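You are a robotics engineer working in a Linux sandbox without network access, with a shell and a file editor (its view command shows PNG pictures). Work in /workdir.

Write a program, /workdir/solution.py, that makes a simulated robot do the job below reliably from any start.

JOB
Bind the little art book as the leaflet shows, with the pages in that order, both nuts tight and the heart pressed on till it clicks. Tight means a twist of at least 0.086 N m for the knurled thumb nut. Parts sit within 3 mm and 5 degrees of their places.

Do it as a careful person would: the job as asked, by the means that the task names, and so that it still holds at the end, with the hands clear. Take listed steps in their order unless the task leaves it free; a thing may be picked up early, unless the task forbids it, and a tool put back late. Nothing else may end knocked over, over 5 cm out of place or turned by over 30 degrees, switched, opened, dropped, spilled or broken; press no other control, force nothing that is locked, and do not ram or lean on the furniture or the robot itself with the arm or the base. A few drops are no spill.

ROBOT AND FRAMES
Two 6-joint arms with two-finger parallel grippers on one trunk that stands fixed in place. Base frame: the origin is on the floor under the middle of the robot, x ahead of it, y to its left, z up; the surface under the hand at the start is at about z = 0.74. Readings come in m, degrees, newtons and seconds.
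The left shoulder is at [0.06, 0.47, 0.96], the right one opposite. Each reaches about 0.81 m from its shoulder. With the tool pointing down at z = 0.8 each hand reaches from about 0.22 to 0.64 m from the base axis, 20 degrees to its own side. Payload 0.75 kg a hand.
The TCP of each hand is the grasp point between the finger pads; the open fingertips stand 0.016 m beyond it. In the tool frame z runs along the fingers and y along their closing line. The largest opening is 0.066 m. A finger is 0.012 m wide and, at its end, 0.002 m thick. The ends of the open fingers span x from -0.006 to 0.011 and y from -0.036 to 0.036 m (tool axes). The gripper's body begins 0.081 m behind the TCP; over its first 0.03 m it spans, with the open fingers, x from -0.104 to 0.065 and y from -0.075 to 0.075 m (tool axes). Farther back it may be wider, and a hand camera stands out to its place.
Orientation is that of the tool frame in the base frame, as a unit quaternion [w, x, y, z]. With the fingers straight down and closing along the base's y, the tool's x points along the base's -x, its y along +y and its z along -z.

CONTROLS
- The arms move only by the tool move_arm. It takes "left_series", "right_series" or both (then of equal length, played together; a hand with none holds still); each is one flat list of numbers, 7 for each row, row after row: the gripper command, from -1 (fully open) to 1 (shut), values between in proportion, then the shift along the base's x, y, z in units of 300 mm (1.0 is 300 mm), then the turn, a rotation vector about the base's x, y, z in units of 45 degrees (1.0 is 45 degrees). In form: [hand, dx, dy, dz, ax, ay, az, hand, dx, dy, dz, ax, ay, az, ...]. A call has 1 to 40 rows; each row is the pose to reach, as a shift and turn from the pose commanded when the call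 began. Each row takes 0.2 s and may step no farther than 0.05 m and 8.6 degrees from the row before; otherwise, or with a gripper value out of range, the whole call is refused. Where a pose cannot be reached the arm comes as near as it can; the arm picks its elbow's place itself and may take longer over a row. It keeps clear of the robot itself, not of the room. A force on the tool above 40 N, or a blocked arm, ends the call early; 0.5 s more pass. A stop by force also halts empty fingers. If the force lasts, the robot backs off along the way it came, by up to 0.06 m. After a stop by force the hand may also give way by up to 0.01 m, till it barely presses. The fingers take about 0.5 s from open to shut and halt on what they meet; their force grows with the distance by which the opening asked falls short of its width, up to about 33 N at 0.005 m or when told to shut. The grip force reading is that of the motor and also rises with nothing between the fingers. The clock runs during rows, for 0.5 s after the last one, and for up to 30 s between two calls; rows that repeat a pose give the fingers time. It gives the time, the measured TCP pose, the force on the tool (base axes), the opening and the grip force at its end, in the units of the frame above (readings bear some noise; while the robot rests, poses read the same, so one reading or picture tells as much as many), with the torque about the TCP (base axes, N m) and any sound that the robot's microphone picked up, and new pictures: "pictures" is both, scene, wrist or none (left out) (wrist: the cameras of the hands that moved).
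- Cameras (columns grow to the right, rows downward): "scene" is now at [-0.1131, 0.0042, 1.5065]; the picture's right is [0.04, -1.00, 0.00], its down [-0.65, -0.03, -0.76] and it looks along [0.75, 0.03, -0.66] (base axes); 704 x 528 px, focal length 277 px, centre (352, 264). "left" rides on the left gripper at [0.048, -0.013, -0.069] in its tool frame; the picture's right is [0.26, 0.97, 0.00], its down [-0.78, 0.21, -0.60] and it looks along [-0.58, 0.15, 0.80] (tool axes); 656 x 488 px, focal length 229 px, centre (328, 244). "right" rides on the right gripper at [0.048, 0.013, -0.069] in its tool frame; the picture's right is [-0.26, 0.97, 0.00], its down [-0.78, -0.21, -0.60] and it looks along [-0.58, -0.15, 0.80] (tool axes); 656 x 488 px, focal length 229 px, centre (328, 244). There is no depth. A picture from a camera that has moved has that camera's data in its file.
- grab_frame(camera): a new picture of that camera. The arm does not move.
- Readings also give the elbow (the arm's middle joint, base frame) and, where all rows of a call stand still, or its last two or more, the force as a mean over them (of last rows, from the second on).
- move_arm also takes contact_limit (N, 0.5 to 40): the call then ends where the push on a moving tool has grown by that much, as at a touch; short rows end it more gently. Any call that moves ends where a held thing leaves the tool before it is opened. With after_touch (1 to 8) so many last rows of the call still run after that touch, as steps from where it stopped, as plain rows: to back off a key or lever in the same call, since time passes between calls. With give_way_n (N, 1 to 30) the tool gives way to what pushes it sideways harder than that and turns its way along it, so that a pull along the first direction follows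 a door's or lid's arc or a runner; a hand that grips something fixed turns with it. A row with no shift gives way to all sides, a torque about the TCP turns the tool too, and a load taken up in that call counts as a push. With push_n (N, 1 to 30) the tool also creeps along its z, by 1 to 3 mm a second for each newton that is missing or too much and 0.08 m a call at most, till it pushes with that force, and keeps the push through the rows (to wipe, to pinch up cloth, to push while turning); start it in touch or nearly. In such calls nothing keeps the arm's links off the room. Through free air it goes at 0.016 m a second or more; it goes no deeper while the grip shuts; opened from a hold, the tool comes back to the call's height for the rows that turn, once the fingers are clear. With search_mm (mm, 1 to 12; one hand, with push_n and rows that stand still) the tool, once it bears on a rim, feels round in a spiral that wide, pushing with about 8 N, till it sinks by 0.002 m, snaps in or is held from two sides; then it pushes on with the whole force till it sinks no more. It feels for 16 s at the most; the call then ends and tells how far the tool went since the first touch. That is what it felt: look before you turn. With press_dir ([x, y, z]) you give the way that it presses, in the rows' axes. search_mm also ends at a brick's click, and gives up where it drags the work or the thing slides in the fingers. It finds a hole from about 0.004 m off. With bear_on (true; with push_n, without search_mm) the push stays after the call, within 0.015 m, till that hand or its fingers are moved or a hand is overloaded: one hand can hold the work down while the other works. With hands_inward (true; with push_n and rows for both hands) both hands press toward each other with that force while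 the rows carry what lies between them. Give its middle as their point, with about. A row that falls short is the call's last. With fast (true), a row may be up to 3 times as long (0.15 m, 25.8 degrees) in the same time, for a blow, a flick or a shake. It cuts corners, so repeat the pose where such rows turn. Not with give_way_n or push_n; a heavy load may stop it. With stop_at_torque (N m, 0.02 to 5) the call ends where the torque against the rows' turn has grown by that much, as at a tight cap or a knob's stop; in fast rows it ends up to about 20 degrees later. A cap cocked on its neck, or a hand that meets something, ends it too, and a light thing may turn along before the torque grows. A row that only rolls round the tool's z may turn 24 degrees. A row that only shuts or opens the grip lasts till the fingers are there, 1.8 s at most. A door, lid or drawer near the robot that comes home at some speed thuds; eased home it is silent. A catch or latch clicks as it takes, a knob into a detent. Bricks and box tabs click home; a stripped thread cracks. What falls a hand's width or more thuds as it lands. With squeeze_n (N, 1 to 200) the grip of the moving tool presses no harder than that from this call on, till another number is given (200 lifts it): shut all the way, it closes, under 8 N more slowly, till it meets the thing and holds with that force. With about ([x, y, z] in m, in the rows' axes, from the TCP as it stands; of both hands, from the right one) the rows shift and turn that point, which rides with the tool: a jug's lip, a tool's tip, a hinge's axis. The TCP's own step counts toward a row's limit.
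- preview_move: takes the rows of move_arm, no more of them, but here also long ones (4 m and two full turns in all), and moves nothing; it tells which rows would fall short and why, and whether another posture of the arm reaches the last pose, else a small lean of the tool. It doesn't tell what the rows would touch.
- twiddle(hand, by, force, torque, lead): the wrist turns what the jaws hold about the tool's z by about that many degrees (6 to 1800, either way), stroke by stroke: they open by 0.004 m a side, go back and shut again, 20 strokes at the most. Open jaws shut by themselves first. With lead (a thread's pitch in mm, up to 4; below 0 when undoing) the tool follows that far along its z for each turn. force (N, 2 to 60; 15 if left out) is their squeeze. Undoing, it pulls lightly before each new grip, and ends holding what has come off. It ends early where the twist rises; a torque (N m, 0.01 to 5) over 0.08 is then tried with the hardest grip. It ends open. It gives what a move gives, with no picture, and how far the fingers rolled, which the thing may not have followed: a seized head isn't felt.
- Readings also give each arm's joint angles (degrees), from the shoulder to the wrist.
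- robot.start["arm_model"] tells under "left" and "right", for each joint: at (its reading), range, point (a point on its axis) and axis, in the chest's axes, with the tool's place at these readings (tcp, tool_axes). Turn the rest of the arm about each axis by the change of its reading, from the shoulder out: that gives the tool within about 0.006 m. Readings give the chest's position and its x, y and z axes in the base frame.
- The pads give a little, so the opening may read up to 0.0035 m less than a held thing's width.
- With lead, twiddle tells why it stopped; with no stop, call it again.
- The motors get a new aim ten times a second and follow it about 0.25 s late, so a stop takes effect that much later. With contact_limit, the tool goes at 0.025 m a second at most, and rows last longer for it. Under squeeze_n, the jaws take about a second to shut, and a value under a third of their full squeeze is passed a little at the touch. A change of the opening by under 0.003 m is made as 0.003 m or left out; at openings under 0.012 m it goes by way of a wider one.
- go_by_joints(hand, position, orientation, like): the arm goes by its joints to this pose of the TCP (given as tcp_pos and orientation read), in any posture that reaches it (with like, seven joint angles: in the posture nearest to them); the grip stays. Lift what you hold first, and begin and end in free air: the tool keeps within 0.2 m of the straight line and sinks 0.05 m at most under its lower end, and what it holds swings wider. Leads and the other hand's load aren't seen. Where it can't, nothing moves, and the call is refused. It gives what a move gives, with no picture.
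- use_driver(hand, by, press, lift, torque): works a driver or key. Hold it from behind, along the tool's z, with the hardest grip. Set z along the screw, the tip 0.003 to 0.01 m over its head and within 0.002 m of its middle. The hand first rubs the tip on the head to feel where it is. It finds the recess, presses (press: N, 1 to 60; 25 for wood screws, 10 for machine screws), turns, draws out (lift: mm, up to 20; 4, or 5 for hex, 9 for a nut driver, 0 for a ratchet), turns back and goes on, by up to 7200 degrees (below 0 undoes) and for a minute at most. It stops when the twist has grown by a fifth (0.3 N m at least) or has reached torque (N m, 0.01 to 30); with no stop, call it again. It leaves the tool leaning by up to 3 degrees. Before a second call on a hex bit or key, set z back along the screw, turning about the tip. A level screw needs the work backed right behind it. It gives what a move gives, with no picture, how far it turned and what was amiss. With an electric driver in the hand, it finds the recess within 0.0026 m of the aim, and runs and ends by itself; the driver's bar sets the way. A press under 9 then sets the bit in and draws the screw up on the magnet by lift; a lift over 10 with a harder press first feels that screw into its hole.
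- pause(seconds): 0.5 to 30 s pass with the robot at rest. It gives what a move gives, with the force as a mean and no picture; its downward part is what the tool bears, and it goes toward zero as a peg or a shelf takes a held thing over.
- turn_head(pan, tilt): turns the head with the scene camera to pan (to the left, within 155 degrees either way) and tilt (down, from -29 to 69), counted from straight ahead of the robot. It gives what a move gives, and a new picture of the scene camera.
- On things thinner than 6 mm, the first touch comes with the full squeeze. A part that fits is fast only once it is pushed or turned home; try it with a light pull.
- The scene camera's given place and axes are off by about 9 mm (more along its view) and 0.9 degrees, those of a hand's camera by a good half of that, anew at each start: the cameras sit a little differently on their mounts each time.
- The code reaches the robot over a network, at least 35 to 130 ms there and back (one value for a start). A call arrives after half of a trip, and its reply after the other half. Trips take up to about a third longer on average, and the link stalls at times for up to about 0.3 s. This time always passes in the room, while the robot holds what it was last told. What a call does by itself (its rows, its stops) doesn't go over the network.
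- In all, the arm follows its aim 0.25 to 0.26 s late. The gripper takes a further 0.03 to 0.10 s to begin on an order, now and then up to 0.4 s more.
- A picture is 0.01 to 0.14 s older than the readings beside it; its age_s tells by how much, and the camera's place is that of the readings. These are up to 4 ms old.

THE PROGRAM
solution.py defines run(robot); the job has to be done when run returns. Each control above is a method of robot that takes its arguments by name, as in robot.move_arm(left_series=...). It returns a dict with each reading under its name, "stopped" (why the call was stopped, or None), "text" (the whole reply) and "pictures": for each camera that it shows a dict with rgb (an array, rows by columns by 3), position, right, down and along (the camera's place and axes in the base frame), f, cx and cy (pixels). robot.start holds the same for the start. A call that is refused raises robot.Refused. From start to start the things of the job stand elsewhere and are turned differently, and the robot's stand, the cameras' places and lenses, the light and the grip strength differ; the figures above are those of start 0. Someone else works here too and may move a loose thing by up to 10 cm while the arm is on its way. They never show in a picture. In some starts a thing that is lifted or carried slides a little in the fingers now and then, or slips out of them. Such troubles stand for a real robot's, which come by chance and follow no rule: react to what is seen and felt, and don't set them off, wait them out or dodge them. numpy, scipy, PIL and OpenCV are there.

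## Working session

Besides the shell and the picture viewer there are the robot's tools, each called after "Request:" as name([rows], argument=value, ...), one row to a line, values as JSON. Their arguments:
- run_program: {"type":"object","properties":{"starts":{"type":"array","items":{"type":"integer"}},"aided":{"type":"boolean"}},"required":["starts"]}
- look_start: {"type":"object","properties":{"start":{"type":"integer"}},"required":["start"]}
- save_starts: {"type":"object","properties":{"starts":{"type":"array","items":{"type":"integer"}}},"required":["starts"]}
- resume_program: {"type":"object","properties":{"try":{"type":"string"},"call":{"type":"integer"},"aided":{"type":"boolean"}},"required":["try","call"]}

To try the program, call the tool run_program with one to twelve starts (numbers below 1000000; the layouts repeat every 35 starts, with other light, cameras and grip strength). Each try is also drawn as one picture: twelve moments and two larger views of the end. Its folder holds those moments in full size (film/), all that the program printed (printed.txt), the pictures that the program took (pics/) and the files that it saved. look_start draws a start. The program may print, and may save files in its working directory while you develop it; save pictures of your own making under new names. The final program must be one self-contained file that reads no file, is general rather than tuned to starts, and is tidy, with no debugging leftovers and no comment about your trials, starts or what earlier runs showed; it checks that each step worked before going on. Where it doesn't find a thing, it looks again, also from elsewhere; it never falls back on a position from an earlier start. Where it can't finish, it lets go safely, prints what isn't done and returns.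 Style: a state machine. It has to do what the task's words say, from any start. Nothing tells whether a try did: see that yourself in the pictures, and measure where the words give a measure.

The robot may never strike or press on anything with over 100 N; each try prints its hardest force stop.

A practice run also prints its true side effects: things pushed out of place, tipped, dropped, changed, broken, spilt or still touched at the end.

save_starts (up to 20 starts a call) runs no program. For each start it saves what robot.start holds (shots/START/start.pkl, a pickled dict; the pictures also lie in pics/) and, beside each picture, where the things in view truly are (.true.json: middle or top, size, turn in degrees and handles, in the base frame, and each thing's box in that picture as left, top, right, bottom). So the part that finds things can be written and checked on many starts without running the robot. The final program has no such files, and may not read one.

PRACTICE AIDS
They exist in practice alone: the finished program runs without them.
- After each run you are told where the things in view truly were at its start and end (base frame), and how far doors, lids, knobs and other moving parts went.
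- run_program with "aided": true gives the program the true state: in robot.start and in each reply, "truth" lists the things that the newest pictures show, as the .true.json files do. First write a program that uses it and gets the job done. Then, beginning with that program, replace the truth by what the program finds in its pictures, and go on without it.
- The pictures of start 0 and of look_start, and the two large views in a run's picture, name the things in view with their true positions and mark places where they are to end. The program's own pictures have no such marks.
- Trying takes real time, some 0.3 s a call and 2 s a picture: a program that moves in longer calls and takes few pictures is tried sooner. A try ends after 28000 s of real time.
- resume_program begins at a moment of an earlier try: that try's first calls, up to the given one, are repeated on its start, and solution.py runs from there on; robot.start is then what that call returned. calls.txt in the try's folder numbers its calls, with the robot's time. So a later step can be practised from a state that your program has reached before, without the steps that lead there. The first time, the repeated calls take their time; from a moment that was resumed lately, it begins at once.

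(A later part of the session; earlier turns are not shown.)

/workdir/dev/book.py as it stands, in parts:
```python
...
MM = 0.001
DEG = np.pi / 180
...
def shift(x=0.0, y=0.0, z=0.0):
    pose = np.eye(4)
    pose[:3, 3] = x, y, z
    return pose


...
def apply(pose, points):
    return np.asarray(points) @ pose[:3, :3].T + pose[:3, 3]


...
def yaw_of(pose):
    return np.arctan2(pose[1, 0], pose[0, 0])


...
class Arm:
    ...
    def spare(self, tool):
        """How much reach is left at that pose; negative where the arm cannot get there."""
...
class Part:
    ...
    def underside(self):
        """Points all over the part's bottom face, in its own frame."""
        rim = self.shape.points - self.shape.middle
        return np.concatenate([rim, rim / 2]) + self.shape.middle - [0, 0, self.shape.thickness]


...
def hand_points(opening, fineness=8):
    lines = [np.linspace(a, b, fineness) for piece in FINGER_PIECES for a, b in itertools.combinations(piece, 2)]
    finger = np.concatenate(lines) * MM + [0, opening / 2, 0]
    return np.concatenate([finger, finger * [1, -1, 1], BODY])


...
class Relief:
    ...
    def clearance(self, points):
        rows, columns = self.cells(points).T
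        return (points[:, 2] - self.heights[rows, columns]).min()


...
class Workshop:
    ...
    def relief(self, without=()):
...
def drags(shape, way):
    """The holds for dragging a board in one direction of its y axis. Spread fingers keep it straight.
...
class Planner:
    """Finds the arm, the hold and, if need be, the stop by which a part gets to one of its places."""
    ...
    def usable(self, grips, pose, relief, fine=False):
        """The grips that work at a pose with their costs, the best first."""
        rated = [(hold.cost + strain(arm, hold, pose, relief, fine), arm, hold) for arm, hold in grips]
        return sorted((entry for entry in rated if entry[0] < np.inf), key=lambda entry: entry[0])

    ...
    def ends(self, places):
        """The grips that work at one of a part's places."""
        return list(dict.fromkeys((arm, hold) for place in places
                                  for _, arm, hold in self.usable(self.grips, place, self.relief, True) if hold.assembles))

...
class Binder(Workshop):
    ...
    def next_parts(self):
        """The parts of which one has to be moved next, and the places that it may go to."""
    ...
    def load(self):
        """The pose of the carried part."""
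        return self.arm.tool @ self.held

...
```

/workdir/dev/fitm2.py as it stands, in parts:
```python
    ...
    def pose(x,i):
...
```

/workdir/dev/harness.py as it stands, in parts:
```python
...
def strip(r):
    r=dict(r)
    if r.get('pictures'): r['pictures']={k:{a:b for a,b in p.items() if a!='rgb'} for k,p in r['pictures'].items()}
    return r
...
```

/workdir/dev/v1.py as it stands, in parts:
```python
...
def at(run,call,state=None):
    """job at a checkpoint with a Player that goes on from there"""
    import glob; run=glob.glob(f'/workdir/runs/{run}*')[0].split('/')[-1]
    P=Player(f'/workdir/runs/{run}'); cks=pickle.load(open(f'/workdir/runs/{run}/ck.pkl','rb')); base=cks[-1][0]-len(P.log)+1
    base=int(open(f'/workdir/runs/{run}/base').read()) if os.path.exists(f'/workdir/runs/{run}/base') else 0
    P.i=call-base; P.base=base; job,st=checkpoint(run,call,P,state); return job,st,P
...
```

```bash
cd /workdir; cat > dev/s2.py <<'EOF'
import sys,glob,re
# per stroke: odometer at the end, last twists, true nut angles
for d in sorted(glob.glob(f'/workdir/runs/{sys.argv[1]}_start*'),key=lambda d:int(d.split('start')[1])):
    L=open(d+'/notes.txt').read().split('\n'); out=[]; tw=[]
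    for l in L:
        l=l.strip()
        if l.startswith('started'): out.append('\n     |')
        if l.startswith('gripped ['): g=re.findall(r"'t', (\d+)",l); tw=[]
        if l.startswith('twist'): tw.append((l.split()[1],l.split()[2]))
        if l.startswith('released') and tw: out.append(f"{'/'.join(g)}>{tw[-1][0]}({len(tw)}:{' '.join(t[1][1:] for t in tw[-3:])})>{'/'.join(re.findall(r'.t., (.d+)'.replace('.d',chr(92)+'d'),l))};"); tw=[]
    print(d.split('/')[-1],*out)
EOF
python3 dev/s2.py 046
```

```text
046_start0
046_start1 
     | 283>2539(22:.18 .22 .3)>226; 225>2581(14:.19 .18 .21)>259; 259>2656(5:.07 .27 .29)>305; 303>2674(6:.24 .36 .34)>306; 
     | 258/305>2251(16:.08 .38 .24)>110/304; 111/305>2266(5:.29 .3 .34)>111/303; 110/302>2692(6:.22 .4 .32)>111/307;
046_start2 
     | 317>2357(10:.19 .23 .25)>95; 95>2399(14:.15 .22 .2)>129; 128>2519(8:.11 .14 .34)>222; 221>2537(6:.28 .34 .35)>223; 
     | 242/219>2231(11:.08 .29 .43)>12/219; 12/219>2246(5:.39 .38 .32)>12/218; 11/218>2555(6:.36 .39 .36)>11/223;
046_start3 
     | 223>2541(22:.16 .27 .32)>162; 162>2574(11:.29 .27 .3)>176; 
     | 169/108>2213(14:.21 .21 .26)>170/299; 170/299>2249(12:.3 .31 .31)>169/318; 169/318>2598(8:.31 .3 .31)>176/317;
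046_start4 
     | 119>2527(21:.15 .15 .16)>55; 54>2557(2:.26 .35)>59; 58>2578(7:.3 .33 .34)>59; 
     | 116/57>2338(21:.14 .17 .32)>49/57; 49/57>2353(5:.35 .26 .35)>49/57; 49/57>2596(6:.27 .25 .32)>48/59;
046_start5 
     | 322>2536(22:.09 .11 .29)>261; 260>2566(2:.14 .14)>260; 259>2608(14:.23 .24 .24)>261; 261>2653(3:.17 .21 .05)>260; 260>2695(14:.21 .22 .28)>261; 260>2755(4:.24 .14 .15)>260; 259>2797(14:.21 .24 .3)>261; 261>2842(3:.21 .08 .12)>260; 259>2881(13:.27 .26 .27)>261; 
     | 259/230>2220(16:.17 .24 .3)>259/77; 259/77>2250(10:.28 .3 .31)>259/77; 259/77>2899(6:.19 .25 .25)>261/77;
046_start6 
     | 151>2526(21:.19 .16 .16)>91; 89>2841(21:.19 .26 .3)>14; 15>2865(8:.27 .38 .36)>21; 
     | 348/15>2273(19:.11 .16 .33)>252/11; 8>2288(5:.25 .33 .34)>6; 6>2889(8:.2 .44 .39)>21;
046_start8 
     | 
     |
046_start12 
     | 201>2295(6:.22 .23 .26)>285; 285>2337(14:.25 .26 .23)>318; 317>2442(7:.17 .29 .33)>40; 39>2484(14:.25 .28 .21)>79; 79>2559(5:.22 .25 .25)>136; 135>2592(11:.26 .3 .28)>165; 
     | 163/162>2208(12:.21 .26 .26)>325/163; 325/163>2250(14:.23 .18 .26)>2/162; 2/162>2295(3:.2 .23 .27)>11/161; 11/161>2310(5:.31 .31 .3)>11/161; 11/160>2628(12:.26 .29 .31)>12/193;
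046_start13 
     | 11>2539(22:.19 .27 .23)>302; 301>2554(5:.29 .25 .29)>301; 
     | 121/299>2295(16:.15 .18 .32)>323/300; 322/300>2310(5:.27 .31 .37)>323/301; 323/301>2569(5:.32 .31 .25)>322/301;
046_start15 
     | 59>2836(21:.2 .2 .27)>337; 333>2860(8:.27 .27 .31)>336; 
     | 159/331>2234(18:.24 .19 .36)>23/332; 22/327>2255(7:.26 .35 .45)>23/327; 22/325>2887(9:.3 .28 .34)>22/337;
046_start18 
     | 48>2523(21:.12 .28 .33)>319; 319>2544(7:.22 .26 .31)>320; 
     | 38/318>2289(17:.16 .16 .44)>261/316; 261/316>2307(6:.28 .28 .32)>262/316; 261/316>2574(10:.31 .31 .35)>261/320;
```

```bash
cd /workdir; cat > dev/s3.py <<'EOF'
import sys,re
L=open(f'/workdir/runs/{sys.argv[1]}/notes.txt').read().split('\n'); rows=[]
for l in L:
    l=l.strip()
    if l.startswith('twist'):
        v=re.findall(r'-?\d+\.?\d*',l.split('[(')[0]); rows.append((v,re.findall(r"'t', (\d+)",l),re.findall(r"'[bf](-?\d+)",l)))
    if (l.startswith('released') or l.startswith('SETBACK')) and rows:
        print(rows[0][0][0],'F',rows[0][0][4],rows[-1][0][4],'z',rows[0][0][8],rows[-1][0][8],'book',rows[0][2],rows[-1][2],' '.join(f"{r[0][1][1:]}{'' if abs(float(r[0][5])-float(rows[0][0][5]))<.3 else '@'+r[0][5]}:{'/'.join(r[1])}" for r in rows)); rows=[]
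    if l.startswith('started'): print('--')
    if l.startswith('SETBACK TI'): print(l[:90])
EOF
for s in 12 5 3 8; do echo == $s; python3 dev/s3.py 046_start$s; done
```

```text
== 12
--
2220 F 18.5 19.8 z 816.12 815.85 book ['-89'] ['-90'] .11:216 .12:230 .18:244 .22:257 .23:271 .26@19.6:285
2298 F 21.8 22.6 z 815.79 815.65 book ['-90'] ['-92'] .16:287 .15:289 .12:291 .17:294 .16:297 .2:300 .21:303 .22:305 .19:307 .2:309 .23:311 .25:313 .26:315 .23:318
2352 F 21. 18.7 z 815.69 815.71 book ['-92'] ['-94'] .08:332 .11:346 .2:359 .22:13 .17@20.0:20 .29@20.0:29 .33@20.0:40
2445 F 21.2 21.4 z 815.61 815.5 book ['-94'] ['-96'] .11:42 .16:45 .17:47 .16:50 .16:53 .22:55 .19:59 .21:61 .21:65 .22:68 .22:69 .25:73 .28:75 .21:79
2499 F 20. 21.3 z 815.52 815.49 book ['-96'] ['-98'] .13:93 .16:106 .22:113 .25@19.6:125 .25@19.6:137
2562 F 22.3 19.2 z 815.66 815.56 book ['-98'] ['-99'] .09:137 .16:140 .13:143 .22:146 .19:149 .24:152 .2@20.0:155 .25@20.0:157 .26@20.0:159 .3@20.0:163 .28@20.0:165
--
2043 F 17.3 18.6 z 816.65 816.23 book ['-99'] ['-103'] 0.0:177/162 .02:191/162 .09:206/162 .11:220/162 .11:233/162 .09:247/162 .09:260/162 .1:275/162 .19:287/162 .21@19.6:299/163 .26@19.6:312/163 .26@19.6:325/163
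2211 F 23.8 23.4 z 816.33 815.81 book ['-103'] ['-106'] .09:328/163 .2:330/163 .12:333/163 .11:336/163 .18:338/162 .16:341/162 .2:344/162 .12:347/163 .18:349/162 .21:352/163 .2:355/163 .23:357/162 .18:359/162 .26:3/163
2265 F 20.1 21.1 z 816.06 816.07 book ['-108'] ['-108'] .2:11/161 .23:12/161 .27@19.6:12/162
2298 F 20.8 21.3 z 816.06 815.77 book ['-109'] ['-111'] .24:12/161 .33:12/161 .31@19.6:12/162 .31@19.6:12/161 .3@19.6:11/161
2595 F 21. 20.4 z 815.45 815.34 book ['-111'] ['-112'] .12:11/163 .09:11/166 .15:11/169 .19:11/172 .26:11/174 .2:11/178 .21:12/180 .23:11/182 .24:11/185 .26:11/188 .29:11/191 .31:11/194
== 5
--
2221 F 16.6 18.9 z 814.5 813.39 book ['-94'] ['-96'] .06:335 .12:350 .07:4 .06:18 .08:32 .07:47 .07:61 .12:75 .11:89 .1:103 .09:117 .14:131 .14:146 .1:159 .13:173 .15:187 .09:201 .12:215 .1:229 .09:243 .11:257 .29:261
2551 F 15.6 17.8 z 813.95 813.69 book ['-96'] ['-96'] .14:261 .14@19.2:261
2569 F 21.6 20.5 z 813.51 813.46 book ['-96'] ['-98'] .12:261 .23:261 .24:260 .21:261 .18:261 .16:261 .2:261 .18:261 .2:261 .22@19.6:261 .24@19.6:261 .23@19.6:261 .24@19.6:261 .24@19.6:261
2623 F 15.3 17.6 z 813.92 814.01 book ['-99'] ['-99'] .17:261 .21@19.6:261 .05@19.2:261
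2656 F 20.5 17. z 813.66 813.53 book ['-99'] ['-101'] .25:261 .29:261 .24:261 .21:261 .25:261 .17:261 .25:260 .25:261 .24:261 .23@19.6:261 .16@19.4:261 .21@19.6:261 .22@19.6:261 .28@19.6:261
2710 F 14.4 19.2 z 813.99 813.81 book ['-103'] ['-103'] .22:260 .24@19.6:261 .14@19.4:261 .15@18.0:261
2758 F 22.4 20.4 z 813.7 813.54 book ['-103'] ['-104'] .25:261 .2:261 .26:261 .27:261 .17:261 .22:260 .23:261 .29:261 .19:261 .25@19.6:261 .24@19.6:261 .21@19.6:261 .24@19.6:261 .3@19.6:261
2812 F 19.5 20.6 z 813.85 813.94 book ['-105'] ['-105'] .21:261 .08@19.4:261 .12@18.4:261
2845 F 20.6 19. z 813.95 813.61 book ['-105'] ['-106'] .22:261 .24:261 .23:261 .22:261 .26:261 .14:261 .24:260 .21:260 .2:261 .31@19.6:261 .27@19.6:261 .26@19.6:261 .27@19.6:261
--
1995 F 19.6 18.8 z 814.87 814.37 book ['-116'] ['-118'] .04:258/244 .04:259/258 .05:259/272 .05:259/287 .08:259/301 .08:259/315 .1:259/329 .04:259/344 .08:258/357 .07:259/11 .11:259/25 .13:259/39 .16:259/53 .17:259/67 .24:259/77 .3:259/77
2223 F 20.8 22.4 z 814.14 813.51 book ['-119'] ['-120'] .26:258/77 .26:259/77 .25:259/77 .24:259/77 .21:259/77 .24:259/77 .23:258/76 .28:258/77 .3@19.6:259/77 .31@19.6:259/77
2884 F 22.7 21.3 z 813.65 813.53 book ['-120'] ['-121'] .14:261/77 .3:260/76 .33:261/77 .19:261/77 .25:261/77 .25:261/77
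== 3
--
2226 F 17.5 19.4 z 818.94 815.49 book ['-90'] ['-93'] .1:237 .1:252 .11:266 .17:281 .18:295 .15:308 .19:322 .2:337 .17:350 .24:4 .12:10 .1:24 .14:38 .11:52 .08:67 .16:81 .09:95 .18:109 .21:124 .16:137 .27:150 .32:165
2544 F 19.6 17.8 z 816.44 815.46 book ['-94'] ['-95'] .15:162 .12:162 .13:165 .15:168 .16:170 .19:173 .2:176 .29:176 .29:177 .27:176 .3:177
--
2018 F 17. 20.6 z 816.75 816.15 book ['-109'] ['-112'] .04:170/116 .07:170/130 .06:170/144 .13:170/158 .14:170/173 .14:170/187 .17:170/201 .12:171/215 .11:170/228 .18:170/243 .16:170/257 .21:171/271 .21:171/285 .26:170/298
2216 F 20.1 21. z 816.65 815.87 book ['-112'] ['-113'] .12:170/299 .05:171/301 .1:171/304 .1:170/307 .09:170/310 .1:170/313 .1:170/316 .19:171/318 .34:170/318 .3:170/318 .31:170/318 .31:170/318
2577 F 19.9 18.8 z 816.32 815.36 book ['-114'] ['-115'] .2:168/317 .1:170/317 .14:173/317 .2:176/317 .33:176/318 .31:176/318 .3:177/318 .31:176/317
== 8
--
2224 F 19.1 18.5 z 818.44 815.99 book ['-92'] ['-100'] .13:58 .05:72 .07:87 .07:102 .09:116 .12:130 .15:144 .13:158 .15:172 .21:186 .23:197 .07:211 .11:226 .09:240 .11:255 .1:269 .1:284 .09:299 .23:312 .28:312
SETBACK TIGHTEN Setback('a move was cut short: out of reach')
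2512 F 21.6 19.7 z 816.24 816.24 book ['-99'] ['-100'] .08:308 .1:311 .35:312 .33:311 .37:312 .36:312
SETBACK TIGHTEN Setback('a move was cut short: out of reach')
--
2032 F 18.5 19. z 817.99 817.33 book ['-113'] ['-115'] .14:310/316 .04:312/331 .07:311/344 .04:311/359 .08:311/13 .08:311/28 .08:311/42 .1:311/57 .09:311/72 .06:311/86 .08:311/101 .12:312/115 .09:312/129 .39:311/139
SETBACK TIGHTEN Setback('a move was cut short: out of reach')
2230 F 20.4 24.1 z 817.24 816.99 book ['-117'] ['-119'] .18:312/139 .28:312/139 .36:311/139 .41:312/139 .47:311/139
SETBACK TIGHTEN Setback('a move was cut short: out of reach')
2530 F 19.2 19.3 z 816.74 815.99 book ['-118'] ['-120'] .17:312/139 .41:312/139 .41:312/139 .37:312/139
SETBACK TIGHTEN Setback('a move was cut short: out of reach')
```

```bash
cd /workdir; grep -B3 -A1 "SETBACK TIGHTEN" runs/046_start8/notes.txt runs/046_start15/notes.txt | cut -c1-420 | head -24; grep "site" runs/046_start*/notes.txt
```

```text
runs/046_start8/notes.txt-   twist 2494 0.23 [ 0.7 -1.1 16.8] 19.8 [347.33 132.76 816.06] [('t', 312)] ['b-95.0']
runs/046_start8/notes.txt-   twist 2509 0.28 [ 1.2 -2.8 18.5] 19.9 [347.49 133.13 815.99] [('t', 312)] ['b-100.0']
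runs/046_start8/notes.txt-   STOPPED out of reach ["left hand out of reach, approached as far as the arm can: row 1 (row 1: the arm can't take that pose from this posture; short by 0.0 m and 3.0 degrees)"]
runs/046_start8/notes.txt:SETBACK TIGHTEN Setback('a move was cut short: out of reach') 
runs/046_start8/notes.txt-@ 1097 RECOVER 1223
--
runs/046_start8/notes.txt-   twist 2524 0.37 [ 1.9 -2.8 18.5] 19.9 [350.27 135.38 816.08] [('t', 312)] ['b-100.0']
runs/046_start8/notes.txt-   twist 2527 0.36 [ 2.8 -3.4 19.7] 19.9 [350.59 135.08 816.24] [('t', 312)] ['b-100.0']
runs/046_start8/notes.txt-   STOPPED out of reach ["left hand out of reach, approached as far as the arm can: row 1 (row 1: the arm can't take that pose from this posture; short by 0.0 m and 5.0 degrees)"]
runs/046_start8/notes.txt:SETBACK TIGHTEN Setback('a move was cut short: out of reach') 
runs/046_start8/notes.txt-@ 1148 RECOVER 1281
--
runs/046_start8/notes.txt-   twist 2212 0.09 [ 0.6 -1.  21.4] 19.6 [328.39  47.36 817.45] [('t', 312), ('t', 129)] ['b-114.0']
runs/046_start8/notes.txt-   twist 2227 0.39 [ 0.5 -3.3 19. ] 19.8 [327.9   47.14 817.33] [('t', 311), ('t', 139)] ['b-115.0']
runs/046_start8/notes.txt-   STOPPED out of reach ["left hand out of reach, approached as far as the arm can: row 1 (row 1: the arm can't take that pose from this posture; short by 0.0 m and 4.0 degrees)"]
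runs/046_start8/notes.txt:SETBACK TIGHTEN Setback('a move was cut short: out of reach') 
runs/046_start8/notes.txt-@ 1461 RECOVER 1751
--
runs/046_start8/notes.txt-   twist 2239 0.41 [ 0.9 -1.9 22.6] 19.8 [324.62  47.81 817.11] [('t', 312), ('t', 139)] ['b-118.0']
runs/046_start8/notes.txt-   twist 2242 0.47 [-0.5 -1.9 24.1] 19.8 [324.13  47.7  816.99] [('t', 311), ('t', 139)] ['b-119.0']
runs/046_start8/notes.txt-   STOPPED out of reach ["left hand out of reach, approached as far as the arm can: row 1 (row 1: the arm can't take that pose from this posture; short by 0.0 m and 4.0 degrees)"]
runs/046_start8/notes.txt:SETBACK TIGHTEN Setback('a move was cut short: out of reach') 
runs/046_start8/notes.txt-@ 1515 RECOVER 1826
--
runs/046_start0/notes.txt:site [451.04 144.95 751.83]
runs/046_start1/notes.txt:site [294.66  70.8  751.67]
runs/046_start12/notes.txt:site [303.83 -64.67 751.75]
runs/046_start13/notes.txt:site [321.98  48.93 751.73]
runs/046_start15/notes.txt:site [279.47 105.6  751.65]
runs/046_start18/notes.txt:site [384.83 265.54 751.66]
runs/046_start2/notes.txt:site [306.13  90.52 751.71]
runs/046_start3/notes.txt:site [323.59  48.05 751.68]
runs/046_start4/notes.txt:site [332.29 333.07 751.84]
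runs/046_start5/notes.txt:site [299.93  75.25 751.71]
runs/046_start6/notes.txt:site [352.36  50.84 751.82]
runs/046_start8/notes.txt:site [338.8  114.46 751.82]
```

```bash
cd /workdir; cat dev/harness.py | head -60; sed -n 1090,1101p runs/046_start8/calls.txt | cut -c1-260
```

```text
"""dev only: records what the robot replies, and plays it back offline."""
import pickle, numpy as np, cv2, os, sys, time, traceback
def strip(r):
    r=dict(r)
    if r.get('pictures'): r['pictures']={k:{a:b for a,b in p.items() if a!='rgb'} for k,p in r['pictures'].items()}
    return r
class Recorder:
    def __init__(s,robot):
        s._r=robot; s.start=robot.start; s.Refused=robot.Refused; s.log=[('start',{},strip(robot.start))]
    def __getattr__(s,name):
        f=getattr(s._r,name)
        def call(**kw):
            try: r=f(**kw)
            except s.Refused as e:
                s.log.append((name,kw,{'refused':str(e)})); raise
            s.log.append((name,kw,strip(r))); return r
        return call
    def save(s): pickle.dump(s.log,open('rec.pkl','wb'))
class End(BaseException): pass
class Player:
    class Refused(Exception): pass
    def __init__(s,d,upto=None,then=None):
        s.d=d; s.log=pickle.load(open(d+'/rec.pkl','rb')); s.i=0; s.index(); s.start=s.get(0); s.upto=upto or len(s.log)-1; s.then=then
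        if then: s.Refused=then.Refused
    def index(s):
        import glob
        s.files={}
        for cam in('left','right','scene'):
            fs=sorted(glob.glob(f'{s.d}/pics/*_{cam}.png'),key=lambda f:int(os.path.basename(f).split('_')[0]))
            ids=[i for i,(n,kw,r) in enumerate(s.log) if cam in (r.get('pictures') or {})]
            if len(fs)!=len(ids): print('picture count differs',cam,len(fs),len(ids))
            s.files.update({(i,cam):f for i,f in zip(ids,fs)})
    def get(s,i):
        r=dict(s.log[i][2])
        if r.get('pictures'): r['pictures']={k:dict(p,rgb=cv2.imread(s.files[i,k])[...,::-1].copy()) for k,p in r['pictures'].items()}
        return r
    def __getattr__(s,name):
        def call(**kw):
            s.i+=1
            if s.i>s.upto:
                if s.then: return getattr(s.then,name)(**kw)
                raise End()
            if s.log[s.i][0]!=name: print('replay differs at',s.i,name,s.log[s.i][0]); raise End()
            if 'refused' in s.log[s.i][2]: raise s.Refused(s.log[s.i][2]['refused'])
            return s.get(s.i)
        return call
1090 1572.9 s move_arm
1091 1573.7 s move_arm
1092 1575.1 s move_arm
1093 1575.9 s move_arm
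1094 1577.3 s move_arm
1095 1578.1 s move_arm
1096 1579.5 s move_arm
1097 1581.8 s move_arm
1098 1582.7 s go_by_joints
1099 1584.1 s move_arm
1100 1585.3 s move_arm
1101 1594.0 s move_arm
```

```bash
cd /workdir; python3 - <<'EOF'
import pickle,numpy as np
np.set_printoptions(suppress=True,linewidth=200,precision=3)
for run,ids in (('046_start8',range(1094,1100)),('046_start8',range(1146,1149))):
  L=pickle.load(open(f'runs/{run}/rec.pkl','rb'))
  for i in ids:
    n,kw,r=L[i]; s=kw.get('left_series')
    print(i,n,None if s is None else (len(s)//7,np.array(s[-7:])*[1,300,300,300,45,45,45]),r['left_joint angles'],r['left_tcp_pos'],r['left_grip_width'],[l for l in r['text'].split('\n') if 'reach' in l or 'ran' in l][:2])
EOF
```

```text
1094 move_arm (4, array([  1.   ,   0.   ,   0.   ,   0.   ,   0.343,  -0.943, -14.966])) [50.0, 29.5, 0.0, 96.6, 1.9, 48.2, -117.9] [0.3526, 0.113, 0.8166] 0.0198 []
1095 move_arm (1, array([ 1.   , -0.568,  0.285,  0.302, -0.081,  0.123,  0.725])) [50.1, 29.5, 0.0, 96.6, 1.8, 48.3, -118.0] [0.3525, 0.113, 0.8166] 0.0198 []
1096 move_arm (4, array([  1.   ,   0.   ,   0.   ,   0.   ,   0.323,  -0.96 , -14.966])) [49.9, 29.5, 0.0, 96.6, 2.1, 48.3, -132.1] [0.3528, 0.1134, 0.8165] 0.0199 []
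1097 move_arm (2, array([-0.027,  0.   ,  0.   ,  0.   ,  0.   ,  0.   ,  0.   ])) [50.0, 29.3, 0.0, 96.6, 2.1, 48.3, -132.3] [0.353, 0.1126, 0.8178] 0.0338 ["left hand out of reach, approached as far as the arm can: row 1 (row 1: the arm can't take that pose from this posture; short by 0.0 m and 3.0 degrees)"]
1098 go_by_joints None [50.0, 29.3, 0.0, 96.6, 2.1, 48.3, -132.2] [0.353, 0.1127, 0.8178] 0.0338 []
1099 move_arm (4, array([-0.027,  2.354, -2.17 , 38.46 , -0.832, -0.808,  0.183])) [49.9, 26.2, 0.0, 95.1, 2.0, 52.9, -132.2] [0.3534, 0.1126, 0.8486] 0.034 []
1146 move_arm (1, array([ 1.   ,  0.   ,  0.   ,  0.   ,  0.054, -0.051, -2.999])) [50.2, 30.1, 0.0, 95.3, 0.1, 50.2, 48.5] [0.3554, 0.1154, 0.8163] 0.0199 []
1147 move_arm (1, array([ 1.   ,  0.   ,  0.   ,  0.   ,  0.054, -0.051, -2.999])) [50.2, 30.2, 0.0, 95.3, 0.1, 50.1, 45.7] [0.3557, 0.1151, 0.8165] 0.0199 []
1148 move_arm (2, array([-0.027,  0.   ,  0.   ,  0.   ,  0.   ,  0.   ,  0.   ])) [50.0, 30.0, 0.0, 95.4, -0.2, 50.1, 45.7] [0.357, 0.1164, 0.8172] 0.0338 ["left hand out of reach, approached as far as the arm can: row 1 (row 1: the arm can't take that pose from this posture; short by 0.0 m and 5.0 degrees)"]
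```

```bash
cd /workdir/dev; cat v1.py | head -30; grep "^PLAN" ../runs/046_start0/notes.txt | sed -e 's/  */ /g' | cut -c1-110; tail -5 ../runs/046_start0/notes.txt
```

```text
from m1 import *
from drive import checkpoint
import book; book.log=lambda *a: print(*[np.round(x, 2) if isinstance(x, (np.ndarray, float, np.floating)) else x for x in a])
def at(run,call,state=None):
    """job at a checkpoint with a Player that goes on from there"""
    import glob; run=glob.glob(f'/workdir/runs/{run}*')[0].split('/')[-1]
    P=Player(f'/workdir/runs/{run}'); cks=pickle.load(open(f'/workdir/runs/{run}/ck.pkl','rb')); base=cks[-1][0]-len(P.log)+1
    base=int(open(f'/workdir/runs/{run}/base').read()) if os.path.exists(f'/workdir/runs/{run}/base') else 0
    P.i=call-base; P.base=base; job,st=checkpoint(run,call,P,state); return job,st,P
def views(job,P,a,b):
    arms={x.side:x for x in job.arms}; V={}
    for i,(n,kw,r) in enumerate(P.log):
        if 'left_grip_width' in r and i+P.base<=b:
            for x in job.arms: x.opening=r[x.side+'_grip_width']
        if a<=i+P.base<=b and n=='grab_frame' and kw['camera']!='scene': V[i+P.base]=View(P.get(i)['pictures'][kw['camera']],arms[kw['camera']])
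    return V
def truth(P,i,*names): return [t for t in P.log[i-P.base][2].get('truth',[]) if any(n in t['name'] for n in names)]
import os
PLAN back cover left BIND [623.39 190.47 751.88] [471.03 145.47 751.83] 1.28
PLAN blue page left BIND [519.85 277.15 755.5 ] [470.73 145.57 756.98] 0.0
PLAN heart left SET_DOWN [396.14 69.63 757.27] [528.89 127.61 756.33] 0.59
PLAN nut left SET_DOWN [452.02 34.17 757.82] [564.93 188.94 757.33] 0.51
PLAN spacer right SET_DOWN [ 532.63 -218.39 757. ] [408.37 54.81 749.83] 8.08
PLAN spacer left BIND [408.37 54.81 749.83] [470.8 145.32 761.5 ] 3.16
PLAN purple page left BIND [416.03 419.66 755.5 ] [470.87 145.68 764. ] 0.0
PLAN spacer right SET_DOWN [ 394.48 -221.84 757. ] [428.63 45.33 749.83] 8.22
PLAN spacer left BIND [428.63 45.33 749.83] [471.01 145.82 768. ] 3.27
PLAN pink page right SET_DOWN [529.06 -73.18 755.5 ] [409.42 14.82 748.33] 7.81
PLAN pink page left BIND [408.89 34.82 748.33] [470.68 145.53 770.5 ] 3.22
PLAN spacer right SET_DOWN [ 486.61 -219.52 757. ] [428.63 45.33 749.83] 8.22
PLAN spacer left BIND [428.63 45.33 749.83] [470.34 146.09 774.5 ] 3.27
PLAN orange page left BIND [616.01 424.88 755.5 ] [470.2 145.79 777. ] 0.08
PLAN spacer right SET_DOWN [ 440.59 -220.67 757. ] [428.63 45.33 749.83] 8.22
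PLAN spacer left BIND [428.63 45.33 749.83] [471.99 146.02 781. ] 3.27
PLAN yellow page left BIND [428.92 -75.82 755.5 ] [472.2 145.45 783.5 ] 0.72
PLAN spacer right SET_DOWN [ 578.74 -217.21 757. ] [411.79 -76.25 756.83] 0.72
PLAN spacer left BIND [411.79 -76.25 756.83] [472.01 145.66 787.5 ] 0.57
PLAN green page left BIND [419.84 274.53 755.5 ] [467.67 146.02 790. ] 0.01
PLAN spacer right SET_DOWN [ 624.64 -216.03 757. ] [411.79 -76.25 756.83] 1.66
PLAN spacer left BIND [411.79 -76.25 756.83] [467.52 146.35 794. ] 0.58
PLAN red page left BIND [516.01 422.26 755.5 ] [468.51 146.61 796.5 ] 0.0
PLAN spacer right DRAG [ 670.38 -214.87 757. ] [ 580.42 -217.3 757. ] 3.99
PLAN spacer right SET_DOWN [ 580.42 -217.3 756.62] [411.79 -76.25 756.83] 0.72
PLAN spacer right SET_DOWN [ 587.97 -218.01 756.77] [411.79 -76.25 756.83] 0.77
PLAN spacer left BIND [411.79 -76.25 756.83] [467.4 148.06 800.5 ] 0.58
  seated 60 0.79 [-0.39  0.03 -0.64] [ 0.03  1.18 -0.47]
  posts [0.76 0.94] [ 0.1  -0.48  0.57] 0.86
@ 1123 PLAN 893
@ 1123 FINISH 893
@ 1124 DONE 895
```

View /workdir/runs/046_start0/film.png

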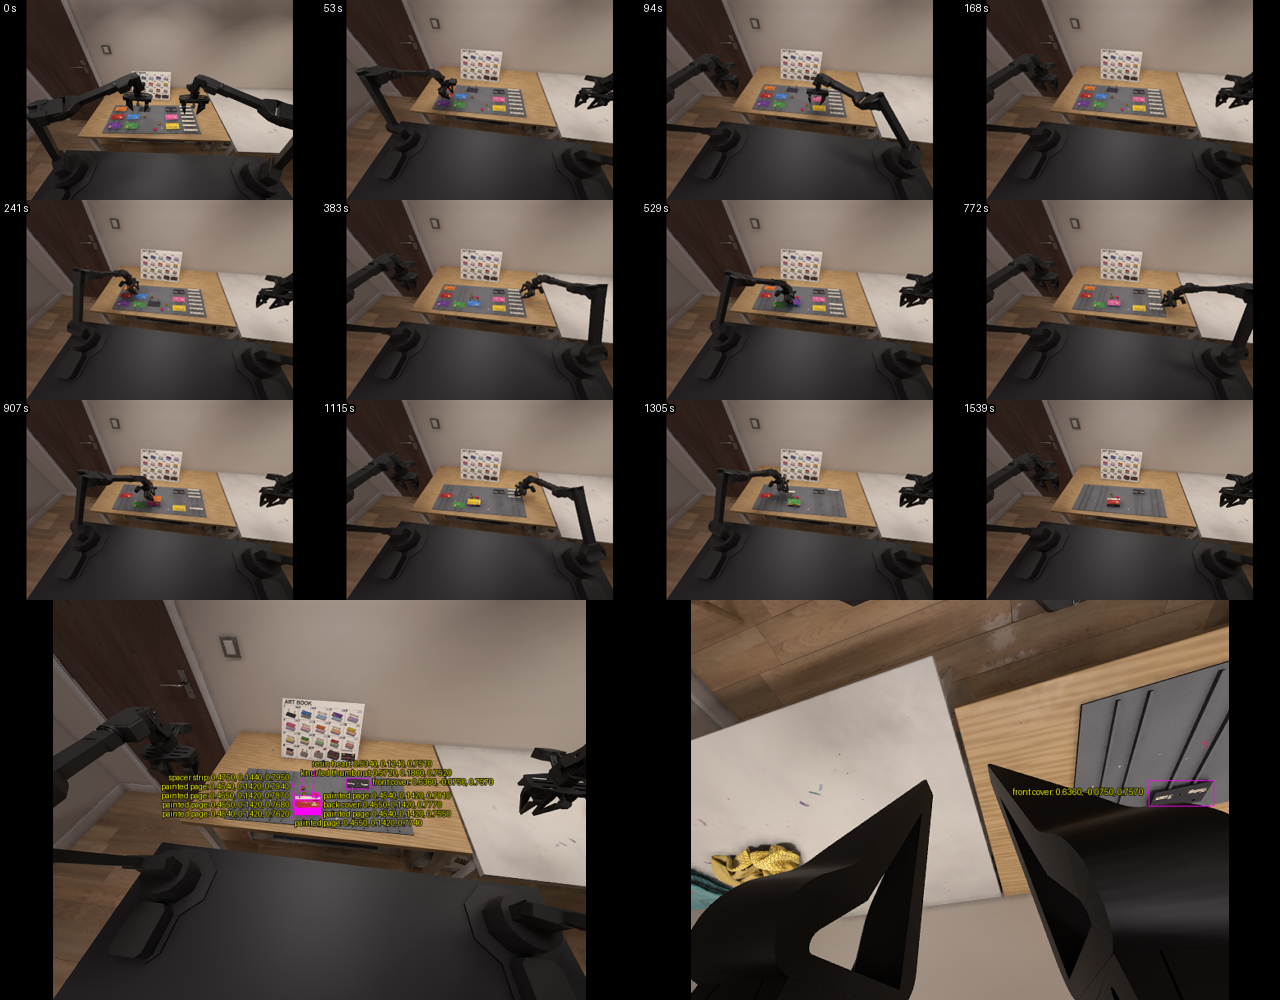

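```bash
cd /workdir/dev; cat > w1.py <<'EOF'
from v1 import *
job,st,P=at('046_start0',1123,'PLAN')
parts,places=job.next_parts(); pl=Planner(job,parts[0]); part=parts[0]
print('pose',part.pose[:3,3],yaw_of(part.pose)/DEG,'starts',len(pl.starts),'ends',len(pl.ends(places)), 'tracks',job.tracks, job.mat[:3,3], yaw_of(job.mat)/DEG)
for a in job.arms: print(a.side,a.shoulder,a.flaws[:6]/DEG,a.flaws[6:9]*1000,a.limits/DEG)
large=job.relief(without=[part,*job.nuts,job.heart])
for way in (1,-1):
    stops=[part.pose@shift(y=way*l) for l in np.arange(10,180,10)*MM]
    print(way,[round(large.clearance(apply(s,part.underside()))*1000,1) for s in stops])
    print([len(pl.usable(pl.grips,s,pl.relief)) for s in stops])
    for arm in job.arms:
        r=sorted(((arm.spare(part.pose@h.tool),arm.spare(shift(z=.045)@part.pose@h.tool),pl.relief.clearance(apply(part.pose@h.tool,hand_points(h.opening))),h.opening,h.cost) for h in drags(part.shape,way)),reverse=True)
        print(arm.side,np.round(np.array(r[:6])*1000,1).tolist())
EOF
python3 w1.py
```

```text
pose [ 0.65 -0.07  0.76] -88.6137747821784 starts 0 ends 38 tracks [np.float64(-0.320525969132476), np.float64(-0.17535153977966958), np.float64(0.17510484664610174), np.float64(0.32031841723682103)] [0.52 0.1  0.75] -88.5052512694082
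left [0.06 0.47 0.96] [ 0.11 -0.14  0.04 -1.13  1.92 -0.75] [-0.76  1.52  0.81] [[-175. -104.    2. -175. -105. -175.]
 [ 175.   70.  178.  175.  126.  175.]]
right [ 0.06 -0.47  0.96] [-0.93 -0.13 -0.02  3.46  1.97 -1.32] [ 0.45 -0.03  1.67] [[-175. -104.    2. -175. -105. -175.]
 [ 175.   70.  178.  175.  126.  175.]]
1 [np.float64(-0.9), np.float64(-0.7), np.float64(-0.5), np.float64(-0.2), np.float64(-0.0), np.float64(0.2), np.float64(0.4), np.float64(0.6), np.float64(7.6), np.float64(13.9), np.float64(14.1), np.float64(14.3), np.float64(-24.1), np.float64(-24.2), np.float64(-59.7), np.float64(-59.7), np.float64(-95.2)]
[0, 0, 0, 0, 0, 0, 0, 0, 0, 0, 0, 0, 0, 0, 0, 0, 0]
left [[-40.7, -7.8, 4.1, 0.0, 3666.7], [-43.9, -10.5, 5.7, 0.0, 5666.7], [-57.8, -56.0, 4.0, 0.0, 3000.0], [-58.4, -58.7, 5.6, 0.0, 5000.0], [-61.3, -52.3, 5.6, 0.0, 5166.7], [-61.4, -61.5, 4.0, 0.0, 3000.0]]
right [[51.7, 58.1, 5.6, 0.0, 5333.3], [50.6, 59.5, 4.0, 0.0, 3333.3], [50.5, 52.2, 5.6, 0.0, 5166.7], [50.3, 51.9, 4.1, 0.0, 3333.3], [49.8, 55.7, 5.6, 0.0, 5666.7], [49.6, 56.5, 4.1, 0.0, 3666.7]]
-1 [np.float64(-1.4), np.float64(-1.6), np.float64(-1.8), np.float64(-2.0), np.float64(-2.2), np.float64(-2.5), np.float64(-2.7), np.float64(-2.9), np.float64(-3.1), np.float64(-3.4), np.float64(-3.6), np.float64(-3.8), np.float64(-4.0), np.float64(-4.2), np.float64(-4.5), np.float64(-4.7), np.float64(-4.9)]
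[0, 0, 0, 0, 10, 14, 18, 22, 26, 29, 32, 34, 38, 40, 46, 50, 54]
left [[-64.5, -56.9, 9.1, 18.0, 1833.3], [-65.0, -52.0, 9.1, 18.0, 1833.3], [-65.1, -57.8, 9.2, 18.0, 1833.3], [-67.7, -67.6, 9.1, 18.0, 1666.7], [-69.7, -60.3, 9.1, 18.0, 2000.0], [-70.6, -49.5, 9.1, 18.0, 2000.0]]
right [[45.6, 48.9, 9.1, 18.0, 2166.7], [43.8, 46.0, 9.3, 18.0, 2000.0], [38.0, 39.1, 9.2, 18.0, 1833.3], [36.7, 41.6, 9.2, 18.0, 1833.3], [36.1, 38.2, 9.1, 18.0, 2000.0], [34.3, 40.4, 9.3, 18.0, 2166.7]]
```

```bash
cd /workdir/dev; wc p?.py; cat p2.py; echo ------; cat p3.py | head -50
```

```text
  37  158 2477 p1.py
  21  107 1524 p2.py
  13   55  976 p3.py
  71  320 4977 total
# small parts on the mat's edges: is there a first move, and can the hand look and travel?
from p1 import *
import book; book.log=lambda *a:None
def edge_pose(w,p,rng,side):
    v=rng.uniform(158,174 if side<0 else 182) if rng.random()<.7 else rng.uniform(174,186); u=rng.uniform(-200,130); yaw=rng.uniform(-3.2,3.2)
    o=p.shape.outlines[0]-p.shape.middle[:2]; r=(o@turn('z',yaw)[:2,:2].T)[:,1]*side; r=r.max()*1000; rin=-(o@turn('z',yaw)[:2,:2].T*side)[:,1].min()*1000; d=v-165
    th=0 if d<0 or d>rin else np.arcsin(min(6/(r+d),.55)); z=0 if d<0 else -6 if d>rin else -d*np.tan(th)
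    return w.mat@shift(u*MM,side*v*MM,z*MM)@turn('x',-side*th)@turn('z',yaw)@shift(z=p.shape.thickness)@shift(*-p.shape.middle),np.degrees(th)
for s in map(int,sys.argv[1:]):
    rng=np.random.default_rng(s); w=world(s%100,rng); w.site=choose_site(w); t=time.time(); out=[]
    if (w.mat[:3,1]@[1,0,0])<0: w.mat=w.mat@turn('z',np.pi)
    for k in range(16):
        p=[w.nuts[0],w.heart][k%2]; keep=p.pose; p.pose,th=edge_pose(w,p,rng,-1 if k<10 else 1)
        if not w.occupied(p,p.pose):
            pl=Planner(w,p); m=pl.aside([])
            c=(p.middle*1000).round().astype(int)
            if not m: out.append(f'\n   NONE {p.name} {c} th{th:.0f} starts {len(pl.starts)}')
            else:
                t_=p.pose@m.hold.tool; out.append(f'{p.name[0]}{c[0]}:{m.arm.side[0]}{np.degrees(np.arccos(-t_[2,2])):.0f}/{m.hold.depth*1000:.0f}/{len(pl.starts)}')
        p.pose=keep
    print(s,*out,f'{time.time()-t:.0f}s',flush=True)
------
exec(open('p2.py').read().split('for s in map')[0])
for s in map(int,sys.argv[1:]):
    rng=np.random.default_rng(s); w=world(s%100,rng); w.site=choose_site(w); t=time.time(); out=[]; n=0
    for k in range(300):
        p=[w.nuts[0],w.heart][n%2]; keep=p.pose; p.pose,th=edge_pose(w,p,rng,1)
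        if not w.occupied(p,p.pose) and .57<p.middle[0]<.615 and p.middle[1]<.12 and n<10:
            n+=1; pl=Planner(w,p); m=pl.aside([]) or pl.by_clearing([w.site])
            c=(p.middle*1000).round().astype(int)
            if not m: out.append(f'\n   NONE {p.name} {c} th{th:.0f} starts {len(pl.starts)} front {np.linalg.norm(p.middle-w.front.middle)*1000:.0f} back {np.linalg.norm(p.middle-w.back.middle)*1000:.0f}')
            else:
                t_=p.pose@m.hold.tool; out.append(f'{p.name[0]}{c[0]}:{m.arm.side[0]}{np.degrees(np.arccos(-t_[2,2])):.0f}/{m.hold.depth*1000:.0f}/{len(pl.starts)}')
        p.pose=keep
    print(s,*out,f'{time.time()-t:.0f}s',flush=True)
```

```bash
cd /workdir/dev; cat p1.py; ls /workdir/shots | tr '\n' ' '; python3 - <<'EOF'
import json,glob,numpy as np
for s in range(20):
    T={}
    for f in glob.glob(f'/workdir/shots/{s}/pics/*.true.json')+glob.glob(f'/workdir/shots/{s}/*.true.json'):
        d=json.load(open(f)); d=d if isinstance(d,list) else d.get('things',d)
        for t in d: T[t['name'],tuple(np.round(t.get('centre',t.get('middle')),3))]=t
    print(s,[(k[0][:5],k[1][:2],t.get('yaw')) for k,t in T.items() if any(w in k[0] for w in('front','back','nut','heart'))])
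EOF
```

```text
import sys; sys.path.insert(0,'/workdir/dev')
from book import *
import json,glob,pickle,time
class R: pass
def world(s,rng):
    r=R(); r.start=pickle.load(open(f'/workdir/shots/{s}/start.pkl','rb')); w=Binder(r)
    T={}
    for f in glob.glob(f'/workdir/shots/{s}/pics/*.true.json'):
        for t in json.load(open(f))['things']: T[(t['name'],tuple(t['centre']))]=t
    g=lambda n:[t for k,t in T.items() if k[0]==n]
    def P(t,sh,z): return level(*t['centre'][:2],z,t['yaw']*DEG)@shift(*-sh.middle)
    w.back.pose=P(g('back cover')[0],BACK_COVER,.752); w.front.pose=P(g('front cover')[0],FRONT_COVER,.757)
    F=level(*w.front.middle,yaw_of(w.front.pose)+np.pi/2)
    for p,(x,y) in zip(w.pages,((-100,350),(-200,495),(-100,0),(0,495),(-200,0),(-200,350),(-100,495))): p.pose=level(*apply(F,[x*MM,y*MM,0])[:2],.7555,yaw_of(w.front.pose))@shift(*-PAGE.middle)
    for k,p in enumerate(w.spacers): p.pose=level(*apply(F,[(-235+46*k)*MM,-.145,0])[:2],.757,yaw_of(w.front.pose)+np.pi)
    done=[]
    for p in (*w.nuts,w.heart):
        while True:
            c=apply(F,[rng.uniform(-.25,.05),rng.uniform(.07,.28),0])
            if np.hypot(*(c-w.back.middle)[:2])>.09 and all(np.hypot(*(c-d)[:2])>.05 for d in done): break
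        done.append(c); p.pose=level(*c[:2],MAT_TOP+p.shape.thickness,rng.uniform(-3.2,3.2))
    for p in w.parts: p.lost=False
    import book; f=book.fit; book.fit=lambda v,p,g,*a:(g,0,0); w.enter_mat(w.pages+w.spacers,[]); book.fit=f; return w
def d(m):
    t=m.part.pose@m.hold.tool; lean=-np.degrees(np.arcsin(t[2,0]))
    return f"{m.part.name[:2]}:{m.arm.side[0]}{-lean:.0f}{'(%.0f)'%(1000*m.arm.spare(m.target@m.hold.tool)) if m.way is Way.BIND and m.arm.spare(m.target@m.hold.tool)<.05 else ''}{'' if m.way is Way.BIND else '>' if m.way is Way.SET_DOWN else 'D%.0f/%.0f'%(1000*distance(m.part.pose,m.target),m.hold.opening*1000)}"
if __name__=='__main__':
  import book; book.log=lambda *a:None
  for s in map(int,sys.argv[1:]):
    t=time.time(); w=world(s%100,np.random.default_rng(s)); out=[]
    for k in range(40):
        if w.do_plan() is State.FINISH: break
        m=w.move; out.append(d(m)); p=m.part
        if m.way is not Way.BIND or p is w.back: p.pose=m.target
        elif p.shape in BOARDS: w.place_book(w.back.pose); w.bind(p,w.facing(m.target))
        else: w.bind(p,inverse(w.stack_top)@m.target)
    print(s,(w.back.middle[:2]*1000).round(),' '.join(out),w.complaints,len(w.loose),f'{time.time()-t:.0f}s',flush=True)
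0 1 10 11 12 13 14 15 16 17 18 19 2 3 4 5 6 7 8 9 0 [('back ', (np.float64(0.631), np.float64(0.186)), -95.0), ('front', (np.float64(0.636), np.float64(-0.075)), -89.0)]
1 [('back ', (np.float64(0.516), np.float64(0.11)), -170.0), ('front', (np.float64(0.512), np.float64(-0.059)), -89.0)]
2 [('back ', (np.float64(0.571), np.float64(0.17)), 24.0), ('front', (np.float64(0.522), np.float64(-0.049)), -94.0)]
3 [('back ', (np.float64(0.418), np.float64(0.041)), -106.0), ('front', (np.float64(0.54), np.float64(-0.134)), -89.0)]
4 [('back ', (np.float64(0.339), np.float64(0.349)), -169.0), ('front', (np.float64(0.528), np.float64(0.116)), -90.0)]
5 [('back ', (np.float64(0.539), np.float64(0.111)), 144.0), ('front', (np.float64(0.519), np.float64(-0.057)), -92.0)]
6 [('back ', (np.float64(0.457), np.float64(0.141)), -101.0), ('front', (np.float64(0.575), np.float64(-0.065)), -88.0)]
7 [('back ', (np.float64(0.375), np.float64(0.269)), -82.0), ('front', (np.float64(0.479), np.float64(0.072)), -92.0)]
8 [('back ', (np.float64(0.555), np.float64(0.109)), 158.0), ('front', (np.float64(0.564), np.float64(-0.018)), -90.0)]
9 [('back ', (np.float64(0.443), np.float64(0.082)), -146.0), ('front', (np.float64(0.521), np.float64(-0.14)), -92.0)]
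10 [('back ', (np.float64(0.574), np.float64(0.01)), -129.0), ('front', (np.float64(0.522), np.float64(-0.145)), -91.0)]
11 [('back ', (np.float64(0.533), np.float64(0.158)), 13.0), ('front', (np.float64(0.481), np.float64(-0.122)), -91.0)]
12 [('back ', (np.float64(0.517), np.float64(0.032)), 78.0), ('front', (np.float64(0.531), np.float64(-0.183)), -88.0)]
13 [('back ', (np.float64(0.581), np.float64(0.149)), 28.0), ('front', (np.float64(0.549), np.float64(-0.141)), -86.0)]
14 [('back ', (np.float64(0.446), np.float64(0.081)), 142.0), ('front', (np.float64(0.547), np.float64(-0.087)), -90.0)]
15 [('back ', (np.float64(0.522), np.float64(0.206)), 175.0), ('front', (np.float64(0.477), np.float64(-0.028)), -93.0)]
16 [('back ', (np.float64(0.525), np.float64(0.179)), -143.0), ('front', (np.float64(0.508), np.float64(0.026)), -86.0)]
17 [('back ', (np.float64(0.569), np.float64(0.348)), -172.0), ('front', (np.float64(0.539), np.float64(0.062)), -91.0)]
18 [('back ', (np.float64(0.484), np.float64(0.208)), -150.0), ('front', (np.float64(0.536), np.float64(0.05)), -88.0)]
19 [('back ', (np.float64(0.503), np.float64(0.22)), -78.0), ('front', (np.float64(0.541), np.float64(0.033)), -91.0)]
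```

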